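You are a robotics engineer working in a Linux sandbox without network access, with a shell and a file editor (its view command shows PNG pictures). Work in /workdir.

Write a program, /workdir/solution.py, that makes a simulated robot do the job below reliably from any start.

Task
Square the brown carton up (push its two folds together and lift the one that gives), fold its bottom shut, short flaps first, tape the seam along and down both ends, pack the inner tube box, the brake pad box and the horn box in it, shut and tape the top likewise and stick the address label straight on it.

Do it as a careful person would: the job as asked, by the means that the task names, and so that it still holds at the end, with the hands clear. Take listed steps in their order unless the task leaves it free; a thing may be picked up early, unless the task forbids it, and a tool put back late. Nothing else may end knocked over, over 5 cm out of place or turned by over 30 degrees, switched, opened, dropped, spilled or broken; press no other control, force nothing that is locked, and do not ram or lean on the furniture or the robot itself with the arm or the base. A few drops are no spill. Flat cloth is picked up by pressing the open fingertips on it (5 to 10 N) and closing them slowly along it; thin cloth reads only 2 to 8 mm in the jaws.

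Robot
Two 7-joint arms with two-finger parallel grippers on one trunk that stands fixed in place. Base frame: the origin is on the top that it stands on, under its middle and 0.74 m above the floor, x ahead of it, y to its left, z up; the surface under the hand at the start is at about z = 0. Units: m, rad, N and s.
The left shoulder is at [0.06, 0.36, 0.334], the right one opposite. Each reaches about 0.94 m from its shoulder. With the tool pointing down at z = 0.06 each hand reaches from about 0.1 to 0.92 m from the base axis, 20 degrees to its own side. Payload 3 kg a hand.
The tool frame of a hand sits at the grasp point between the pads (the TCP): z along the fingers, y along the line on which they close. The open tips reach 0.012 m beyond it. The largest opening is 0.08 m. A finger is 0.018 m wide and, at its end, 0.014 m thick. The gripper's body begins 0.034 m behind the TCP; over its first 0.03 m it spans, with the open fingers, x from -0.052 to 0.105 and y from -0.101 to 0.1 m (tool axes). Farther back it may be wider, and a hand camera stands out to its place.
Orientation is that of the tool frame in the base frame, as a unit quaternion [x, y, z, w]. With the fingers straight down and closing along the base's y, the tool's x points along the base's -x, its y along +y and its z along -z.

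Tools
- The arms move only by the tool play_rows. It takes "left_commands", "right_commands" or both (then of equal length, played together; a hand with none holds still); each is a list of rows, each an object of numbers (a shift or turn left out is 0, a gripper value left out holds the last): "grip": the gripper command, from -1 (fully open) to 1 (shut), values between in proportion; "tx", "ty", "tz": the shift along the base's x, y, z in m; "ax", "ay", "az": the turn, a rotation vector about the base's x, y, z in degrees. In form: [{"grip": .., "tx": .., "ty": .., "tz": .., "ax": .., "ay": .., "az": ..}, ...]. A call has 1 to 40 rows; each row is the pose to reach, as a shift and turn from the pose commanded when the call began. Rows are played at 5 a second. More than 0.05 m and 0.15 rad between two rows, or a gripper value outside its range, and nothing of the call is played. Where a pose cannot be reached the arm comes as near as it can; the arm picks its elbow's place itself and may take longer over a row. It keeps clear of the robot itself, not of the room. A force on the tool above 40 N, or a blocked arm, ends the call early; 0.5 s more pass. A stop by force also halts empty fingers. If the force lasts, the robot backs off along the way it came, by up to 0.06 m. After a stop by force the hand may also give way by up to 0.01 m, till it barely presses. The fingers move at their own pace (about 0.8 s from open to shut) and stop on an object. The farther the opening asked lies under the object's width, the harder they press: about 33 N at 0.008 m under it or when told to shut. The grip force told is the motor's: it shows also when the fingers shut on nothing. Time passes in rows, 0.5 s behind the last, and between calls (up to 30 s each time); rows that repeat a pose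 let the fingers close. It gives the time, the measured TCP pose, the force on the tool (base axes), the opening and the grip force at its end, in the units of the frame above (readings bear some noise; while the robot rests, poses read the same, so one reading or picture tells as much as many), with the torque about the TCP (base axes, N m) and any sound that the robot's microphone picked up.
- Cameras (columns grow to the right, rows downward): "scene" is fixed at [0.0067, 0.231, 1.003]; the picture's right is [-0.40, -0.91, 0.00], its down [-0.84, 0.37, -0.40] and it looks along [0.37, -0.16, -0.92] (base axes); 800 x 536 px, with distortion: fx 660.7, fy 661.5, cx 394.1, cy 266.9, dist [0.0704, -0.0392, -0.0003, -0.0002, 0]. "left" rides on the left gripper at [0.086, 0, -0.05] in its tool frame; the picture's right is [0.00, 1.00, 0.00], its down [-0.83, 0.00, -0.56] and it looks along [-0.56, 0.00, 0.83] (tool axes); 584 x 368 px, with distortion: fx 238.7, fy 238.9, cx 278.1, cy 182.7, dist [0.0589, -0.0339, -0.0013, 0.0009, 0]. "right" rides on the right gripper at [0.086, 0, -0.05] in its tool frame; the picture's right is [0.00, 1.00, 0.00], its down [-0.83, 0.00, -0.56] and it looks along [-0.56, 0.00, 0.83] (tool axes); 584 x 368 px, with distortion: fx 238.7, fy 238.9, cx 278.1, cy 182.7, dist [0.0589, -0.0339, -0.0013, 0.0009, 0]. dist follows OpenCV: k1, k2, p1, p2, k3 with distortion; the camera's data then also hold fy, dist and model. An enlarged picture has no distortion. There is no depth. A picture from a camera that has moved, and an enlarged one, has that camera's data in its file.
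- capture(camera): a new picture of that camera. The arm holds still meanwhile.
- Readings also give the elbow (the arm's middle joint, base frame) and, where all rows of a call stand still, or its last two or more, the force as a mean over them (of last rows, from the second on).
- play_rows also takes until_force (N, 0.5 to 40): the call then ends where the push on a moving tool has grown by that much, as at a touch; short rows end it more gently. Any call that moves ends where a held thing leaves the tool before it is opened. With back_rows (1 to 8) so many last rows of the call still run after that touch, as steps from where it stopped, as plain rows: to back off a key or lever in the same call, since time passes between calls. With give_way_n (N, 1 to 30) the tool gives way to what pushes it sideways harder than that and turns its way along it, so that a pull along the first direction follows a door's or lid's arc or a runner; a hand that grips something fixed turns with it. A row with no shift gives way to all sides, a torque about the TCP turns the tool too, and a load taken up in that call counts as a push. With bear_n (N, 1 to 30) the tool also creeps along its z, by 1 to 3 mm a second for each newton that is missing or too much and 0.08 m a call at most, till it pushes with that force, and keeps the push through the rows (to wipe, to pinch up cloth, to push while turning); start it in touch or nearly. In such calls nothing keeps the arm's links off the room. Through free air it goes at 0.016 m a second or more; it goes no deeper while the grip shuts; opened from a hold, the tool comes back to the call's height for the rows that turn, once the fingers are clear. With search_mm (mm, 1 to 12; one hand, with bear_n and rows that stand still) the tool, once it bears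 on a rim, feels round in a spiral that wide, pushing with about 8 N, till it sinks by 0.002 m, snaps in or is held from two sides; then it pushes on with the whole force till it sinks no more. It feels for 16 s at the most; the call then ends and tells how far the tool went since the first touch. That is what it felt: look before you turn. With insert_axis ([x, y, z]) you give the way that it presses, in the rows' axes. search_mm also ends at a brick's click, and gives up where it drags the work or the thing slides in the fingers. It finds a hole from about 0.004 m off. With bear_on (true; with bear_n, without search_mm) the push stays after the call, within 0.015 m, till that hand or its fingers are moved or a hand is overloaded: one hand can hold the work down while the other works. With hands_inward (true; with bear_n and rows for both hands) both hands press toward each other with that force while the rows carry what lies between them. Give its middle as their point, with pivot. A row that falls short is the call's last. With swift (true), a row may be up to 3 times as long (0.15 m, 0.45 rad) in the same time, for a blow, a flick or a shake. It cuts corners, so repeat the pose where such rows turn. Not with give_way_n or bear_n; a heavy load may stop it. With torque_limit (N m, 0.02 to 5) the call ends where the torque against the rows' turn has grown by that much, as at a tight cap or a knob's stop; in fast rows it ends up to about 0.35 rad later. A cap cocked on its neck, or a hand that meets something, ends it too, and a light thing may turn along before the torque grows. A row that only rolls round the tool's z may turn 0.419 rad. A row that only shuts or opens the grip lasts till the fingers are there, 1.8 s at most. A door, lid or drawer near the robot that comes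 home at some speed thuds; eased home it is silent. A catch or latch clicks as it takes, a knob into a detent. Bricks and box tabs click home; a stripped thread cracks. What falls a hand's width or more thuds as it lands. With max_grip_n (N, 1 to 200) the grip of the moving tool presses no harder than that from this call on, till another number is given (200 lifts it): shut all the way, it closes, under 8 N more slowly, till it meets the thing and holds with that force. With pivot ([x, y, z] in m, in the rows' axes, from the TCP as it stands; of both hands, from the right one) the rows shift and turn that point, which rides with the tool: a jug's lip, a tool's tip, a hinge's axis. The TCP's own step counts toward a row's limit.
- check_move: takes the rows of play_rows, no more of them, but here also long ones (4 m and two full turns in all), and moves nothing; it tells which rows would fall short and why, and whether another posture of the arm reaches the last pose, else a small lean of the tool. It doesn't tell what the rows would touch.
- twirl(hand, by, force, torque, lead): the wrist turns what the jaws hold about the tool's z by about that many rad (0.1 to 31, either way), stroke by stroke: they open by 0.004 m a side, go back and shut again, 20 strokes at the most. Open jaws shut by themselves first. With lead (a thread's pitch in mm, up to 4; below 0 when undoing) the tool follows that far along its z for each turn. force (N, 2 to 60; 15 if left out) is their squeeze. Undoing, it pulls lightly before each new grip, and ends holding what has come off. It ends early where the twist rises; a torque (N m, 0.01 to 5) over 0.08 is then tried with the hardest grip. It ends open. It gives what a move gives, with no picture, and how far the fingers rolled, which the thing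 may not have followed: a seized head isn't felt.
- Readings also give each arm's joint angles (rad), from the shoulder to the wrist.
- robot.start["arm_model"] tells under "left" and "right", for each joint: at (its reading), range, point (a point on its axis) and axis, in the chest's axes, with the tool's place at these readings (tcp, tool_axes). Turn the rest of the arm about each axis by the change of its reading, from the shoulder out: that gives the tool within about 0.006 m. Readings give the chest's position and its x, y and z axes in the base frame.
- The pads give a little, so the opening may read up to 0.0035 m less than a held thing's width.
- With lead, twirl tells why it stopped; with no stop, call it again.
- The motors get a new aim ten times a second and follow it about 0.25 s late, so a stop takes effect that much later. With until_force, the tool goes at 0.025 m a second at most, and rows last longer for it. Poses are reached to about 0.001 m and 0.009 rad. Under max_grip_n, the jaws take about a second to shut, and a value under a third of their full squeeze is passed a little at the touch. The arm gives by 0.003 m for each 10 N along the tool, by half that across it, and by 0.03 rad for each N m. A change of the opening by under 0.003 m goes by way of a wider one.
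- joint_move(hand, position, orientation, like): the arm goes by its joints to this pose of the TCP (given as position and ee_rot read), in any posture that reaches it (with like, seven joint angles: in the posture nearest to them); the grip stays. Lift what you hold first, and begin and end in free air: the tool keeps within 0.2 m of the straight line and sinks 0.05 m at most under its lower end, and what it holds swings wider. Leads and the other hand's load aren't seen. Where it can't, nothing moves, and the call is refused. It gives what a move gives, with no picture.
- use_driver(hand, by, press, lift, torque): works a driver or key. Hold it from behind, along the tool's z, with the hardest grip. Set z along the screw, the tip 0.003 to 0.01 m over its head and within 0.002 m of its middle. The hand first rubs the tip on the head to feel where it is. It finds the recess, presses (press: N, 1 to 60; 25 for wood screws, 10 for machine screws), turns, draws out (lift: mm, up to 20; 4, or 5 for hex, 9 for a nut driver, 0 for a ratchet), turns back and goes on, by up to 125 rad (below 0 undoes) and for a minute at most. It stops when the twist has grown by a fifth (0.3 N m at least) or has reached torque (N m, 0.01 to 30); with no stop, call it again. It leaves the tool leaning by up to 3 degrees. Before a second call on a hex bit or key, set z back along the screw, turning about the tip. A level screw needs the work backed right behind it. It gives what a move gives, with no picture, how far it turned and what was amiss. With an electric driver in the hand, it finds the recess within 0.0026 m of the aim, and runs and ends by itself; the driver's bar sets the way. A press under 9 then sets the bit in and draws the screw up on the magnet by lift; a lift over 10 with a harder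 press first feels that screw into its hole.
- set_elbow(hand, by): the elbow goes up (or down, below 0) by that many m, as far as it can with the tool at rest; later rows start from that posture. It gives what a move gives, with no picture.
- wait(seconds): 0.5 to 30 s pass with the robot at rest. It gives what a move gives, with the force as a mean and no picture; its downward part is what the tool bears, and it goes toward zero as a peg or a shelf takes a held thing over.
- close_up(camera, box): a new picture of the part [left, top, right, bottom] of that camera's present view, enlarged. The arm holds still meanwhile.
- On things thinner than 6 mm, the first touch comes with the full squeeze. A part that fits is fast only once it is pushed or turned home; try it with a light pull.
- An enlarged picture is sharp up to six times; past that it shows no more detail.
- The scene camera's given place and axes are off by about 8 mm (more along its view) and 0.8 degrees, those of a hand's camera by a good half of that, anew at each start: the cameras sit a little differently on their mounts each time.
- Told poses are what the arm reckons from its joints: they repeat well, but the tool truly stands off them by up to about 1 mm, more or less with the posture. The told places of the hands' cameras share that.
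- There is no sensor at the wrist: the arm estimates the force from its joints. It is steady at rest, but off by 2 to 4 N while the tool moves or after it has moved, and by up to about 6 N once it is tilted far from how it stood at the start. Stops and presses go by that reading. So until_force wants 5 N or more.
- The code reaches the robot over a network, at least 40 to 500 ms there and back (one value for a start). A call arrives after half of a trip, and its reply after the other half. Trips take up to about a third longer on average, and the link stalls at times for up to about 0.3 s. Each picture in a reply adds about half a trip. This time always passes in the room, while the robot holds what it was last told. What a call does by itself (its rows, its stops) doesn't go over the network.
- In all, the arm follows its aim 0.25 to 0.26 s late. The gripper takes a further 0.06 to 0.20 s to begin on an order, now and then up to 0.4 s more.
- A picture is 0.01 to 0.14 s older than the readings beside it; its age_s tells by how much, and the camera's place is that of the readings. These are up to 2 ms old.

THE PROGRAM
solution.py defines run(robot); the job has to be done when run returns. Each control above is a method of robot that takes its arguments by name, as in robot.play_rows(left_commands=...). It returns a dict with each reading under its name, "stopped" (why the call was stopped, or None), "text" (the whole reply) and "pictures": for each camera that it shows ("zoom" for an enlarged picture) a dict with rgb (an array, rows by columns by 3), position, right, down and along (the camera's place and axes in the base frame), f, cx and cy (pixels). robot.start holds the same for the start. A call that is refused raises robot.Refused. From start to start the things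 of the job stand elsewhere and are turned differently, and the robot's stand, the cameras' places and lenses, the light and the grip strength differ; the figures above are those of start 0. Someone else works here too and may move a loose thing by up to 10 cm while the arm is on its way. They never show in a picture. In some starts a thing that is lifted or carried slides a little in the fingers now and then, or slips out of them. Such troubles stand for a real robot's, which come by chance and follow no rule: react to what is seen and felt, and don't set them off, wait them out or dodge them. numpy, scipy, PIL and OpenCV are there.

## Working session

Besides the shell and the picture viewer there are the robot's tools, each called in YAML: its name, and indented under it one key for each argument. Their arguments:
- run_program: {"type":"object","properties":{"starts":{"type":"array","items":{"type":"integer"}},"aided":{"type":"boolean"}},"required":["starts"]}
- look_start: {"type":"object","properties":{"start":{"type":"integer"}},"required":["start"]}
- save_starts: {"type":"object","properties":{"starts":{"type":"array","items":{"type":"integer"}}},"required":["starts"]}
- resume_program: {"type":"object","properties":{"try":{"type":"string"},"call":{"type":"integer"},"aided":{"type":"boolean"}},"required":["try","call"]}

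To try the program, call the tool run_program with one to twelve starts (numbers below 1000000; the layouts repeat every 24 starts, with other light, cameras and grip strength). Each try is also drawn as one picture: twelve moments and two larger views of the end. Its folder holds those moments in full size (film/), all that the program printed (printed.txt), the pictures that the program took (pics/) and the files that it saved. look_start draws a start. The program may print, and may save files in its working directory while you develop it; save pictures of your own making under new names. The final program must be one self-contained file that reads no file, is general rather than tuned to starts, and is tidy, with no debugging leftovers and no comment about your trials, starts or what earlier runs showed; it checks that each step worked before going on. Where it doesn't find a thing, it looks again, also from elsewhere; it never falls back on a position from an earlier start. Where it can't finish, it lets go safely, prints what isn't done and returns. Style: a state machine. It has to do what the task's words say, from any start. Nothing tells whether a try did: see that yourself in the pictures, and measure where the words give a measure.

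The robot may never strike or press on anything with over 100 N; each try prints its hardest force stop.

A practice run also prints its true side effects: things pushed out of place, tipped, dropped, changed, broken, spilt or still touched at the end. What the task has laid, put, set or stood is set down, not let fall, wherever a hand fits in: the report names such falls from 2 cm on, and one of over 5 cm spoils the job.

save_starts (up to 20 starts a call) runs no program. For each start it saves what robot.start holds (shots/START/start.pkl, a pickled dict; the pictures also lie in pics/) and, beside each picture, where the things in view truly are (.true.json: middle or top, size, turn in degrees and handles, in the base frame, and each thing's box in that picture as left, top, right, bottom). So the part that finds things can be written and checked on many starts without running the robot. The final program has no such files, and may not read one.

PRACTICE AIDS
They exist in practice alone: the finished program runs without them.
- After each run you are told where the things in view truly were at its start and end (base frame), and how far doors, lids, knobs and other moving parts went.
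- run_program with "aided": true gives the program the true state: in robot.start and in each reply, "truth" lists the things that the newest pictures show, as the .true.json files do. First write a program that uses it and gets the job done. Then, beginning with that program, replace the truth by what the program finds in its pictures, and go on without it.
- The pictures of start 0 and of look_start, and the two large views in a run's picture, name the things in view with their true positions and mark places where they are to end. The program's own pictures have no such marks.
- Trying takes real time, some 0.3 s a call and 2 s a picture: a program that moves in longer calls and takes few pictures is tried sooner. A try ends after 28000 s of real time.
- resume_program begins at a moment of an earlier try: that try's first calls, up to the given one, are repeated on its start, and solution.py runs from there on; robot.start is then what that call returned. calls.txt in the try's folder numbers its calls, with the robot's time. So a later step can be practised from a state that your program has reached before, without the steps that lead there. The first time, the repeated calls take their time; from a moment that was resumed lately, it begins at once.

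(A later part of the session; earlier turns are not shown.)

run_program:
  starts: [21,5,3,0,12,4]
  aided: true

```text
start 21: the program ran to its end; ended at 613 s after 283 calls; force stops 1, the hardest at 40 N; side effects: none; picture: runs/058_start21/film.png
truly, at the start (base frame, m): brown carton middle [0.276, 0.071, 0.002], turned -79.0 degrees; inner tube box middle [0.312, 0.42, 0.025], turned -114.0 degrees; brown carton inside top [0.232, 0.062, 0.084], turned -79.0 degrees; brake pad box middle [0.035, 0.227, 0.015], turned 60.0 degrees; horn box middle [0.287, 0.26, 0.023], turned 36.0 degrees; address label middle [0.487, 0.271, 0.075], turned -123.0 degrees; carton leaflet middle [0.625, -0.071, 0.133], turned -89.0 degrees; label feeder middle [0.508, 0.257, 0.038], turned -123.0 degrees; red tape gun middle [0.335, -0.399, 0.029], turned 14.0 degrees
truly, at the end (base frame, m): inner tube box middle [0.312, 0.42, 0.025], turned -114.0 degrees; brown carton inside top [0.232, 0.062, 0.084], turned -79.0 degrees; brake pad box middle [0.035, 0.227, 0.015], turned 60.0 degrees; horn box middle [0.444, 0.426, 0.023], turned 90.0 degrees; address label middle [0.487, 0.271, 0.075], turned -123.0 degrees; brown carton back wall middle [0.307, -0.086, 0.011], turned to 178.0 degrees (shut 90.0, open 0.0); brown carton back top flap middle [0.396, -0.069, 0.011], turned to 0.0 degrees (shut 90.0, open 0.0); brown carton back bottom flap middle [0.217, -0.104, 0.011], turned to 0.0 degrees (shut 90.0, open 0.0); brown carton front top flap middle [0.366, 0.088, 0.002], turned to 0.0 degrees (shut 90.0, open 0.0); carton leaflet middle [0.625, -0.071, 0.133], turned -89.0 degrees; brown carton left wall middle [0.269, 0.105, 0.008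], turned to 2.0 degrees (shut 90.0, open 0.0); brown carton left top flap middle [0.355, 0.122, 0.008], turned to 0.0 degrees (shut 90.0, open 0.0); brown carton front bottom flap middle [0.186, 0.053, 0.002], turned to 0.0 degrees (shut 90.0, open 0.0); brown carton left bottom flap middle [0.183, 0.088, 0.008], turned to 0.0 degrees (shut 90.0, open 0.0); red tape gun middle [0.335, -0.399, 0.029], turned 14.0 degrees
truly, parts that move: brown carton right wall turns from 90 (shut) to 0 (open) degrees: 2 at the start, 2 to 2 on the way, 2 at the end; brown carton right top flap turns from 90 (shut) to 0 (open) degrees: -0 at the start, -0 to -0 on the way, -0 at the end; brown carton right bottom flap turns from 90 (shut) to 0 (open) degrees: -0 at the start, -0 to -0 on the way, -0 at the end; brown carton back wall turns from 90 (shut) to 0 (open) degrees: 178 at the start, 178 to 178 on the way, 178 at the end; brown carton back bottom flap turns from 90 (shut) to 0 (open) degrees: 0 at the start, 0 to 0 on the way, 0 at the end; brown carton back top flap turns from 90 (shut) to 0 (open) degrees: 0 at the start, 0 to 0 on the way, 0 at the end; brown carton front top flap turns from 90 (shut) to 0 (open) degrees: 0 at the start, 0 to 0 on the way, 0 at the end; brown carton front bottom flap turns from 90 (shut) to 0 (open) degrees: 0 at the start, 0 to 0 on the way, 0 at the end
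make_room: it is out of reach
 (291,-8,11 a2 m0.96) err(-0.6,-0.1,0.5,0.1 a-0)
make_room: it is out of reach
 (291,-7,11 a2 m0.96) err(-0.3,0.5,0.5,0.2 a-0)
make_room: stopped (left hand): the force on the tool passed its limit at 40 N (the readings are from after th
 (291,-8,11 a2 m0.96) err(-0.5,-0.0,0.5,0.1 a0)
make_room: it is out of reach
Not done: the step make_room and those after it.
 (291,-8,11 a2 m0.96) err(-0.6,0.1,0.7,0.1 a0)
END make_room 275 613.0

start 5: the program ran to its end; ended at 1929 s after 929 calls; force stops 1, the hardest at 40 N; side effects: none; picture: runs/058_start5/film.png
truly, at the start (base frame, m): brown carton middle [0.291, 0.122, 0.002], turned -79.0 degrees; inner tube box middle [0.24, 0.324, 0.025], turned 150.0 degrees; brown carton inside top [0.247, 0.114, 0.084], turned -79.0 degrees; brake pad box middle [0.348, 0.327, 0.015], turned -76.0 degrees; horn box middle [0.428, 0.47, 0.023], turned 77.0 degrees; address label middle [0.441, 0.33, 0.075], turned -98.0 degrees; carton leaflet middle [0.575, -0.06, 0.133], turned -91.0 degrees; brown carton back top flap middle [0.411, -0.017, 0.011], turned to 0.0 degrees (shut 90.0, open 0.0); brown carton front top flap middle [0.38, 0.14, 0.002], turned to 0.0 degrees (shut 90.0, open 0.0); brown carton left top flap middle [0.37, 0.174, 0.008], turned to 0.0 degrees (shut 90.0, open 0.0); brown carton back wall middle [0.322, -0.035, 0.011], turned to 178.0 degrees (shut 90.0, open 0.0); label feeder middle [0.466, 0.326, 0.038], turned -98.0 degrees; brown carton left wall middle [0.284, 0.157, 0.008], turned to 2.0 degrees (shut 90.0, open 0.0); brown carton back bottom flap middle [0.232, -0.052, 0.011], turned to 0.0 degrees (shut 90.0, open 0.0); brown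 carton front bottom flap middle [0.201, 0.104, 0.002], turned to 0.0 degrees (shut 90.0, open 0.0); brown carton left bottom flap middle [0.198, 0.14, 0.008], turned to 0.0 degrees (shut 90.0, open 0.0)
truly, at the end (base frame, m): brown carton middle [0.192, -0.002, 0.132], turned -89.0 degrees; inner tube box middle [0.295, 0.45, 0.025], turned -180.0 degrees; brown carton inside top [0.274, -0.001, 0.176], turned -89.0 degrees; brake pad box middle [0.495, -0.427, 0.015], turned 180.0 degrees; horn box middle [0.428, 0.47, 0.023], turned 77.0 degrees; address label middle [0.441, 0.33, 0.075], turned -98.0 degrees; brown carton right bottom flap middle [0.275, -0.077, 0.178], turned to 90.0 degrees (shut 90.0, open 0.0); brown carton back bottom flap middle [0.315, 0.0, 0.182], turned to 90.2 degrees (shut 90.0, open 0.0); brown carton front bottom flap middle [0.233, -0.002, 0.182], turned to 90.3 degrees (shut 90.0, open 0.0); brown carton left bottom flap middle [0.273, 0.075, 0.178], turned to 90.0 degrees (shut 90.0, open 0.0); brown carton right wall middle [0.276, -0.118, 0.132], turned to 90.0 degrees (shut 90.0, open 0.0); brown carton back wall middle [0.356, 0.0, 0.132], turned to 90.0 degrees (shut 90.0, open 0.0); brown carton left wall middle [0.272, 0.116, 0.132], turned to 90.0 degrees (shut 90.0, open 0.0); brown carton right top flap middle [0.275, -0.118, 0.044], turned to 0.4 degrees (shut 90.0, open 0.0); brown carton back top flap middle [0.355, 0.0, 0.04], turned to 0.6 degrees (shut 90.0, open 0.0); brown carton front top flap middle [0.192, -0.002, 0.04], turned to 0.5 degrees (shut 90.0, open 0.0)
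truly, parts that move: brown carton back top flap turns from 90 (shut) to 0 (open) degrees: 0 at the start, -0.7 to 4.3 on the way, 0.6 at the end; brown carton front top flap turns from 90 (shut) to 0 (open) degrees: 0 at the start, -1.6 to 3.9 on the way, 0.5 at the end; brown carton left top flap turns from 90 (shut) to 0 (open) degrees: 0 at the start, -1.3 to 0 on the way, -0.6 at the end; brown carton back wall turns from 90 (shut) to 0 (open) degrees: 178 at the start, 46 to 178 on the way, 90 at the end; brown carton left wall turns from 90 (shut) to 0 (open) degrees: 2 at the start, 2 to 134 on the way, 90 at the end; brown carton back bottom flap turns from 90 (shut) to 0 (open) degrees: 0 at the start, -102.6 to 90.3 on the way, 90.2 at the end; brown carton front bottom flap turns from 90 (shut) to 0 (open) degrees: 0 at the start, -103.2 to 90.3 on the way, 90.3 at the end; brown carton left bottom flap turns from 90 (shut) to 0 (open) degrees: 0 at the start, 0 to 123.9 on the way, 90 at the end
tape: the gun has turned in the fingers
 put[ 28. -46.] (272,2,1 a88 m0.87) err(0.9,-0.0,0.8,0.2 a0) fl[89 51 83 48]/[89 49 89 48]
tape: the gun has turned in the fingers
 put[ 28. -46.] (372,-60,1 a90 m0.55) err(-23.9,140.3,-1.3,-26.1 a1) fl[82 49 99 48]/[87 48 87 47]
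fold_long: stopped in row 4 (right hand): the force on the tool passed its limit at 40 N (the readings are fro
 (357,-148,43 a88 m0.87) err(0.4,-0.1,0.9,0.1 a-0) fl[81 37 98 49]/[88 36 88 48]
check_tape: the tape does not cover the seam and both ends
 (275,-0,1 a90 m0.87) err(0.6,0.2,0.8,0.0 a0) fl[88 87 91 90]/[90 90 90 90]
check_tape: the tape does not cover the seam and both ends
 (275,-0,1 a90 m0.88) err(0.4,0.7,0.8,0.0 a0) fl[89 86 91 90]/[90 90 90 90]
tape: the gun has turned in the fingers
 put[ 28. -46.] (275,-0,1 a90 m0.90) err(0.7,0.8,0.8,0.2 a0) fl[90 85 90 87]/[90 90 90 90]
check_tape: the tape does not cover the seam and both ends
 (274,-0,1 a90 m0.90) err(0.6,0.6,0.8,0.0 a0) fl[89 86 91 86]/[90 90 90 90]
check_tape: the tape does not cover the seam and both ends
Not done: the step check_tape and those after it.
 (275,-0,1 a90 m0.89) err(0.7,0.5,0.8,-0.0 a0) fl[90 87 91 87]/[90 90 90 90]
END check_tape 927 1928.8

start 3: the program ran to its end; ended at 1448 s after 671 calls; force stops 0; side effects: none; picture: runs/058_start3/film.png
truly, at the start (base frame, m): brown carton middle [0.301, 0.057, 0.002], turned -88.0 degrees; inner tube box middle [0.275, 0.291, 0.025], turned 77.0 degrees; brown carton inside top [0.256, 0.055, 0.084], turned -88.0 degrees; brake pad box middle [0.27, 0.434, 0.015], turned 58.0 degrees; horn box middle [0.419, 0.413, 0.023], turned -41.0 degrees; address label middle [0.463, 0.234, 0.075], turned -89.0 degrees; carton leaflet middle [0.609, -0.172, 0.133], turned -89.0 degrees; brown carton front top flap middle [0.392, 0.06, 0.002], turned to 0.0 degrees (shut 90.0, open 0.0); brown carton back top flap middle [0.398, -0.099, 0.011], turned to 0.0 degrees (shut 90.0, open 0.0); brown carton left top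 flap middle [0.387, 0.095, 0.008], turned to 0.0 degrees (shut 90.0, open 0.0); label feeder middle [0.489, 0.235, 0.038], turned -89.0 degrees; brown carton back wall middle [0.307, -0.103, 0.011], turned to 178.0 degrees (shut 90.0, open 0.0); brown carton left wall middle [0.299, 0.092, 0.008], turned to 2.0 degrees (shut 90.0, open 0.0)
truly, at the end (base frame, m): brown carton middle [0.359, -0.002, 0.052], turned -91.0 degrees; address label middle [0.313, -0.004, 0.105], turned -1.0 degrees
truly, parts that move: brown carton front top flap turns from 90 (shut) to 0 (open) degrees: 0 at the start, -102.7 to 90.3 on the way, 90.2 at the end; brown carton back top flap turns from 90 (shut) to 0 (open) degrees: 0 at the start, -104.9 to 90.3 on the way, 90.1 at the end; brown carton left top flap turns from 90 (shut) to 0 (open) degrees: 0 at the start, -114.3 to 114.2 on the way, 89.9 at the end; brown carton back wall turns from 90 (shut) to 0 (open) degrees: 178 at the start, 45.2 to 178 on the way, 92.4 at the end; brown carton left wall turns from 90 (shut) to 0 (open) degrees: 2 at the start, 2 to 134.8 on the way, 87.6 at the end; brown carton right top flap turns from 90 (shut) to 0 (open) degrees: -0 at the start, -120.7 to 116.1 on the way, 89.9 at the end; brown carton right wall turns from 90 (shut) to 0 (open) degrees: 2 at the start, 2 to 90.1 on the way, 87.6 at the end; brown carton right bottom flap turns from 90 (shut) to 0 (open) degrees: -0 at the start, -0 to 122.4 on the way, 89.7 at the end
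END finish 668 1447.6

start 0: the program ran to its end; ended at 599 s after 296 calls; force stops 6, the hardest at 56 N; side effects: pc carton is still touched; pc carton front top is still touched; pc gun is still touched; picture: runs/058_start0/film.png
truly, at the start (base frame, m): brown carton middle [0.3, 0.043, 0.002], turned -80.0 degrees; inner tube box middle [0.253, 0.3, 0.025], turned 164.0 degrees; brown carton inside top [0.256, 0.035, 0.084], turned -80.0 degrees; brake pad box middle [0.31, 0.409, 0.015], turned 62.0 degrees; horn box middle [0.419, 0.382, 0.023], turned -165.0 degrees; address label middle [0.425, 0.265, 0.075], turned -91.0 degrees; carton leaflet middle [0.626, -0.042, 0.133], turned -92.0 degrees; brown carton back top flap middle [0.418, -0.098, 0.011], turned to 0.0 degrees (shut 90.0, open 0.0); brown carton front top flap middle [0.39, 0.059, 0.002], turned to 0.0 degrees (shut 90.0, open 0.0); brown carton left top flap middle [0.38, 0.093, 0.008], turned to 0.0 degrees (shut 90.0, open 0.0); label feeder middle [0.451, 0.265, 0.038], turned -91.0 degrees; brown carton back wall middle [0.329, -0.114, 0.011], turned to 178.0 degrees (shut 90.0, open 0.0); brown carton left wall middle [0.294, 0.078, 0.008], turned to 2.0 degrees (shut 90.0, open 0.0)
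truly, at the end (base frame, m): brown carton middle [0.154, -0.291, 0.132], turned -85.0 degrees; inner tube box middle [0.52, 0.426, 0.025], turned 90.0 degrees; brake pad box middle [0.31, 0.409, 0.015], turned 62.0 degrees; horn box middle [0.423, 0.419, 0.023], turned -77.0 degrees; address label middle [0.425, 0.265, 0.075], turned -91.0 degrees; red tape gun middle [0.408, -0.334, 0.141], turned 1.0 degrees; brown carton back wall middle [0.318, -0.283, 0.131], turned to 92.3 degrees (shut 90.0, open 0.0); brown carton back bottom flap middle [0.277, -0.287, 0.182], turned to 89.9 degrees (shut 90.0, open 0.0); brown carton right bottom flap middle [0.244, -0.363, 0.178], turned to 89.7 degrees (shut 90.0, open 0.0); brown carton right wall middle [0.246, -0.404, 0.131], turned to 87.7 degrees (shut 90.0, open 0.0); brown carton back top flap middle [0.319, -0.283, 0.04], turned to -1.1 degrees (shut 90.0, open 0.0); brown carton front bottom flap middle [0.195, -0.288, 0.182], turned to 89.8 degrees (shut 90.0, open 0.0); brown carton right top flap middle [0.246, -0.404, 0.044], turned to -0.0 degrees (shut 90.0, open 0.0); brown carton left bottom flap middle [0.228, -0.211, 0.178], turned to 89.7 degrees (shut 90.0, open 0.0); brown carton left wall middle [0.226, -0.171, 0.132], turned to 87.7 degrees (shut 90.0, open 0.0); brown carton front top flap middle [0.155, -0.291, 0.04], turned to 1.3 degrees (shut 90.0, open 0.0)
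truly, parts that move: brown carton back top flap turns from 90 (shut) to 0 (open) degrees: 0 at the start, -1.6 to 2.2 on the way, -1.1 at the end; brown carton front top flap turns from 90 (shut) to 0 (open) degrees: 0 at the start, -0.4 to 2.6 on the way, 1.3 at the end; brown carton left top flap turns from 90 (shut) to 0 (open) degrees: 0 at the start, 0 to 0 on the way, 0 at the end; brown carton back wall turns from 90 (shut) to 0 (open) degrees: 178 at the start, 46.2 to 178 on the way, 92.3 at the end; brown carton left wall turns from 90 (shut) to 0 (open) degrees: 2 at the start, 2 to 133.8 on the way, 87.7 at the end; brown carton right wall turns from 90 (shut) to 0 (open) degrees: 2 at the start, 2 to 88 on the way, 87.7 at the end; brown carton right top flap turns from 90 (shut) to 0 (open) degrees: -0 at the start, -0 to -0 on the way, -0 at the end; brown carton back bottom flap turns from 90 (shut) to 0 (open) degrees: 0 at the start, -103.5 to 90.3 on the way, 89.9 at the end
tape: stopped in row 25 (right hand): the force on the tool passed its limit at 56 N (the readings are from af
fold_long: stopped (right hand): the force on the tool passed its limit at 42 N (the readings are from after t
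fold_long: stopped (right hand): the force on the tool passed its limit at 45 N (the readings are from after t
fold_long: stopped (right hand): the force on the tool passed its limit at 40 N (the readings are from after t
fold_long: stopped (right hand): the force on the tool passed its limit at 40 N (the readings are from after t
Not done: the step fold_long and those after it.
END tape 295 599.1

start 12: the program ran to its end; ended at 1588 s after 747 calls; force stops 2, the hardest at 58 N; side effects: none; picture: runs/058_start12/film.png
truly, at the start (base frame, m): brown carton middle [0.371, 0.019, 0.002], turned -94.0 degrees; inner tube box middle [0.284, 0.276, 0.025], turned 4.0 degrees; brown carton inside top [0.327, 0.022, 0.084], turned -94.0 degrees; brake pad box middle [0.227, 0.378, 0.015], turned -121.0 degrees; horn box middle [0.392, 0.42, 0.023], turned -157.0 degrees; address label middle [0.499, 0.243, 0.075], turned -87.0 degrees; carton leaflet middle [0.634, -0.075, 0.133], turned -89.0 degrees; brown carton front top flap middle [0.462, 0.014, 0.002], turned to 0.0 degrees (shut 90.0, open 0.0); brown carton left top flap middle [0.461, 0.049, 0.008], turned to 0.0 degrees (shut 90.0, open 0.0); brown carton back top flap middle [0.452, -0.146, 0.011], turned to 0.0 degrees (shut 90.0, open 0.0); brown carton left wall middle [0.373, 0.054, 0.008], turned to 2.0 degrees (shut 90.0, open 0.0); brown carton back wall middle [0.361, -0.14, 0.011], turned to 178.0 degrees (shut 90.0, open 0.0); label feeder middle [0.525, 0.244, 0.038], turned -87.0 degrees; brown carton left bottom flap middle [0.286, 0.06, 0.008], turned to 0.0 degrees (shut 90.0, open 0.0); brown carton front bottom flap middle [0.28, 0.025, 0.002], turned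 to 0.0 degrees (shut 90.0, open 0.0); brown carton back bottom flap middle [0.27, -0.134, 0.011], turned to 0.0 degrees (shut 90.0, open 0.0)
truly, at the end (base frame, m): brown carton middle [0.339, -0.244, 0.052], turned -95.0 degrees; address label middle [0.499, 0.243, 0.075], turned -87.0 degrees; brown carton right top flap middle [0.249, -0.316, 0.099], turned to 89.7 degrees (shut 90.0, open 0.0); brown carton front top flap middle [0.298, -0.241, 0.103], turned to 90.0 degrees (shut 90.0, open 0.0); brown carton back top flap middle [0.216, -0.24, 0.103], turned to 89.8 degrees (shut 90.0, open 0.0); brown carton left top flap middle [0.264, -0.165, 0.099], turned to 89.7 degrees (shut 90.0, open 0.0); brown carton right wall middle [0.247, -0.357, 0.052], turned to 87.8 degrees (shut 90.0, open 0.0); brown carton back wall middle [0.175, -0.237, 0.052], turned to 92.2 degrees (shut 90.0, open 0.0); red tape gun middle [0.363, -0.413, 0.029], turned 35.0 degrees; brown carton left wall middle [0.266, -0.124, 0.052], turned to 87.8 degrees (shut 90.0, open 0.0)
truly, parts that move: brown carton front top flap turns from 90 (shut) to 0 (open) degrees: 0 at the start, -103.8 to 90.3 on the way, 90 at the end; brown carton left top flap turns from 90 (shut) to 0 (open) degrees: 0 at the start, -114.6 to 117.9 on the way, 89.7 at the end; brown carton back top flap turns from 90 (shut) to 0 (open) degrees: 0 at the start, -104.4 to 90.3 on the way, 89.8 at the end; brown carton left wall turns from 90 (shut) to 0 (open) degrees: 2 at the start, 2 to 134.1 on the way, 87.8 at the end; brown carton back wall turns from 90 (shut) to 0 (open) degrees: 178 at the start, 45.9 to 178 on the way, 92.2 at the end; brown carton left bottom flap turns from 90 (shut) to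 0 (open) degrees: 0 at the start, 0 to 121.3 on the way, 89.7 at the end; brown carton front bottom flap turns from 90 (shut) to 0 (open) degrees: 0 at the start, -104 to 90.3 on the way, 90 at the end; brown carton back bottom flap turns from 90 (shut) to 0 (open) degrees: 0 at the start, -102.8 to 90.3 on the way, 90 at the end
pack: stopped in row 6 (left hand): the held thing left the tool; the commanded pose is now the measured one
 inner err(2.7,-0.4,-2) m0.73 (279,-7,-2 a87 m0.88) err(2.0,-0.5,0.7,-1.0 a-1) fl[-69 -57 -67 -59]/[-70 -61 -6
tape: stopped in row 24 (right hand): the force on the tool passed its limit at 58 N (the readings are from af
 put[ 31. -45.] (256,-240,-5 a88 m0.70) err(-0.9,0.2,0.7,-0.6 a0) fl[88 90 81 86]/[90 90 90 90]
fold_long: it is out of reach
 (258,-241,-5 a88 m0.79) err(0.9,-0.5,0.7,-0.8 a0) fl[86 90 79 86]/[90 90 90 90]
fold_long: it is out of reach
 (258,-241,-5 a88 m0.81) err(1.2,-0.6,0.7,-0.8 a0) fl[83 90 76 86]/[90 90 90 90]
fold_long: it is out of reach
 (258,-241,-5 a88 m0.83) err(1.1,-0.7,0.7,-0.8 a0) fl[82 90 76 86]/[90 90 90 90]
fold_long: it is out of reach
Not done: the step fold_long and those after it.
 (258,-241,-5 a88 m0.83) err(0.9,-0.7,0.7,-0.8 a0) fl[82 90 76 86]/[90 90 90 90]
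END fold_long 739 1587.1

start 4: the program ran to its end; ended at 1871 s after 944 calls; force stops 0; side effects: none; picture: runs/058_start4/film.png
truly, at the start (base frame, m): inner tube box middle [0.199, 0.152, 0.025], turned 132.0 degrees; brown carton inside top [0.258, -0.122, 0.084], turned -96.0 degrees; brake pad box middle [0.33, 0.363, 0.015], turned 130.0 degrees; horn box middle [0.336, 0.226, 0.023], turned 101.0 degrees; address label middle [0.454, 0.222, 0.075], turned -63.0 degrees; carton leaflet middle [0.637, -0.193, 0.133], turned -91.0 degrees; label feeder middle [0.477, 0.234, 0.038], turned -63.0 degrees; brown carton left top flap middle [0.393, -0.102, 0.008], turned to 0.0 degrees (shut 90.0, open 0.0); brown carton front top flap middle [0.393, -0.137, 0.002], turned to 0.0 degrees (shut 90.0, open 0.0); brown carton back top flap middle [0.375, -0.296, 0.011], turned to 0.0 degrees (shut 90.0, open 0.0); brown carton left wall middle [0.306, -0.092, 0.008], turned to 2.0 degrees (shut 90.0, open 0.0); brown carton right top flap middle [0.367, -0.331, 0.005], turned to -0.0 degrees (shut 90.0, open 0.0); brown carton back wall middle [0.284, -0.286, 0.011], turned to 178.0 degrees (shut 90.0, open 0.0); brown carton right wall middle [0.28, -0.321, 0.005], turned to 2.0 degrees (shut 90.0, open 0.0); brown carton left bottom flap middle [0.219, -0.082, 0.008], turned to 0.0 degrees (shut 90.0, open 0.0); brown carton front bottom flap middle [0.211, -0.117, 0.002], turned to 0.0 degrees (shut 90.0, open 0.0)
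truly, at the end (base frame, m): brown carton middle [0.358, 0.001, 0.052], turned -92.0 degrees; address label middle [0.376, -0.168, 0.0], turned 24.0 degrees; brown carton right top flap middle [0.273, -0.075, 0.099], turned to 89.9 degrees (shut 90.0, open 0.0); brown carton front top flap middle [0.318, 0.003, 0.103], turned to 90.2 degrees (shut 90.0, open 0.0); brown carton back top flap middle [0.235, -0.001, 0.103], turned to 90.1 degrees (shut 90.0, open 0.0); brown carton left top flap middle [0.281, 0.077, 0.099], turned to 89.9 degrees (shut 90.0, open 0.0); brown carton right wall middle [0.273, -0.116, 0.052], turned to 87.7 degrees (shut 90.0, open 0.0); brown carton back wall middle [0.195, 0.001, 0.052], turned to 92.3 degrees (shut 90.0, open 0.0); brown carton left wall middle [0.28, 0.118, 0.052], turned to 87.7 degrees (shut 90.0, open 0.0); carton leaflet middle [0.637, -0.193, 0.133], turned -91.0 degrees
truly, parts that move: brown carton left top flap turns from 90 (shut) to 0 (open) degrees: 0 at the start, -118.6 to 115.2 on the way, 89.9 at the end; brown carton front top flap turns from 90 (shut) to 0 (open) degrees: 0 at the start, -103 to 90.3 on the way, 90.2 at the end; brown carton back top flap turns from 90 (shut) to 0 (open) degrees: 0 at the start, -104.2 to 90.3 on the way, 90.1 at the end; brown carton left wall turns from 90 (shut) to 0 (open) degrees: 2 at the start, 2 to 134 on the way, 87.7 at the end; brown carton right top flap turns from 90 (shut) to 0 (open) degrees: -0 at the start, -115.9 to 115.6 on the way, 89.9 at the end; brown carton back wall turns from 90 (shut) to 0 (open) degrees: 178 at the start, 46 to 178 on the way, 92.3 at the end; brown carton right wall turns from 90 (shut) to 0 (open) degrees: 2 at the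 start, 2 to 134 on the way, 87.7 at the end; brown carton left bottom flap turns from 90 (shut) to 0 (open) degrees: 0 at the start, 0 to 122.8 on the way, 89.7 at the end
make_room: the fingers missed the horn box
 (292,-212,-7 a2 m0.77) err(-1.4,-5.3,0.2,-0.2 a-0)
spread_long: the long flaps did not stay open
 (272,0,0 a89 m0.78) err(1.6,-1.4,0.8,-0.3 a0) fl[ -1 -62 -1 -56]/[ 0 -60 0 -60]
label: the label is not on the carton
 (278,-0,-2 a87 m0.85) err(1.8,-1.1,0.7,-0.3 a-0) fl[92 87 88 87]/[90 90 90 90]
label: the label is not to be seen
 (278,-0,-2 a88 m0.87) err(1.6,-1.2,0.7,-0.2 a-0) fl[92 84 87 84]/[90 90 90 90]
label: the label is not to be seen
 (278,-0,-2 a88 m0.90) err(1.6,-1.2,0.7,-0.2 a-0) fl[93 84 86 84]/[90 90 90 90]
label: the label is not to be seen
Not done: the step label and those after it.
 (278,-0,-2 a88 m0.85) err(1.7,-1.3,0.7,-0.3 a-0) fl[94 84 86 84]/[90 90 90 90]
END label 942 1870.6
```

```bash
cd /workdir; ls; wc -l src/*.py; ls runs | tail -20
```

```text
__pycache__
b.sh
build.sh
dev
mk.sh
pics
runs
shots
solution.py
src
start0
tmp
   158 src/core.py
   151 src/dev.py
    32 src/devbase.py
   275 src/eye.py
   575 src/job.py
   232 src/kin.py
   199 src/look.py
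   227 src/nav.py
   322 src/plans.py
   135 src/things.py
  2306 total
051_start7
052_start7
053_start7
054_start7
055_start7
056_start0
056_start12
056_start16
056_start3
057_start0
057_start12
057_start21
057_start3
057_start5
058_start0
058_start12
058_start21
058_start3
058_start4
058_start5
```

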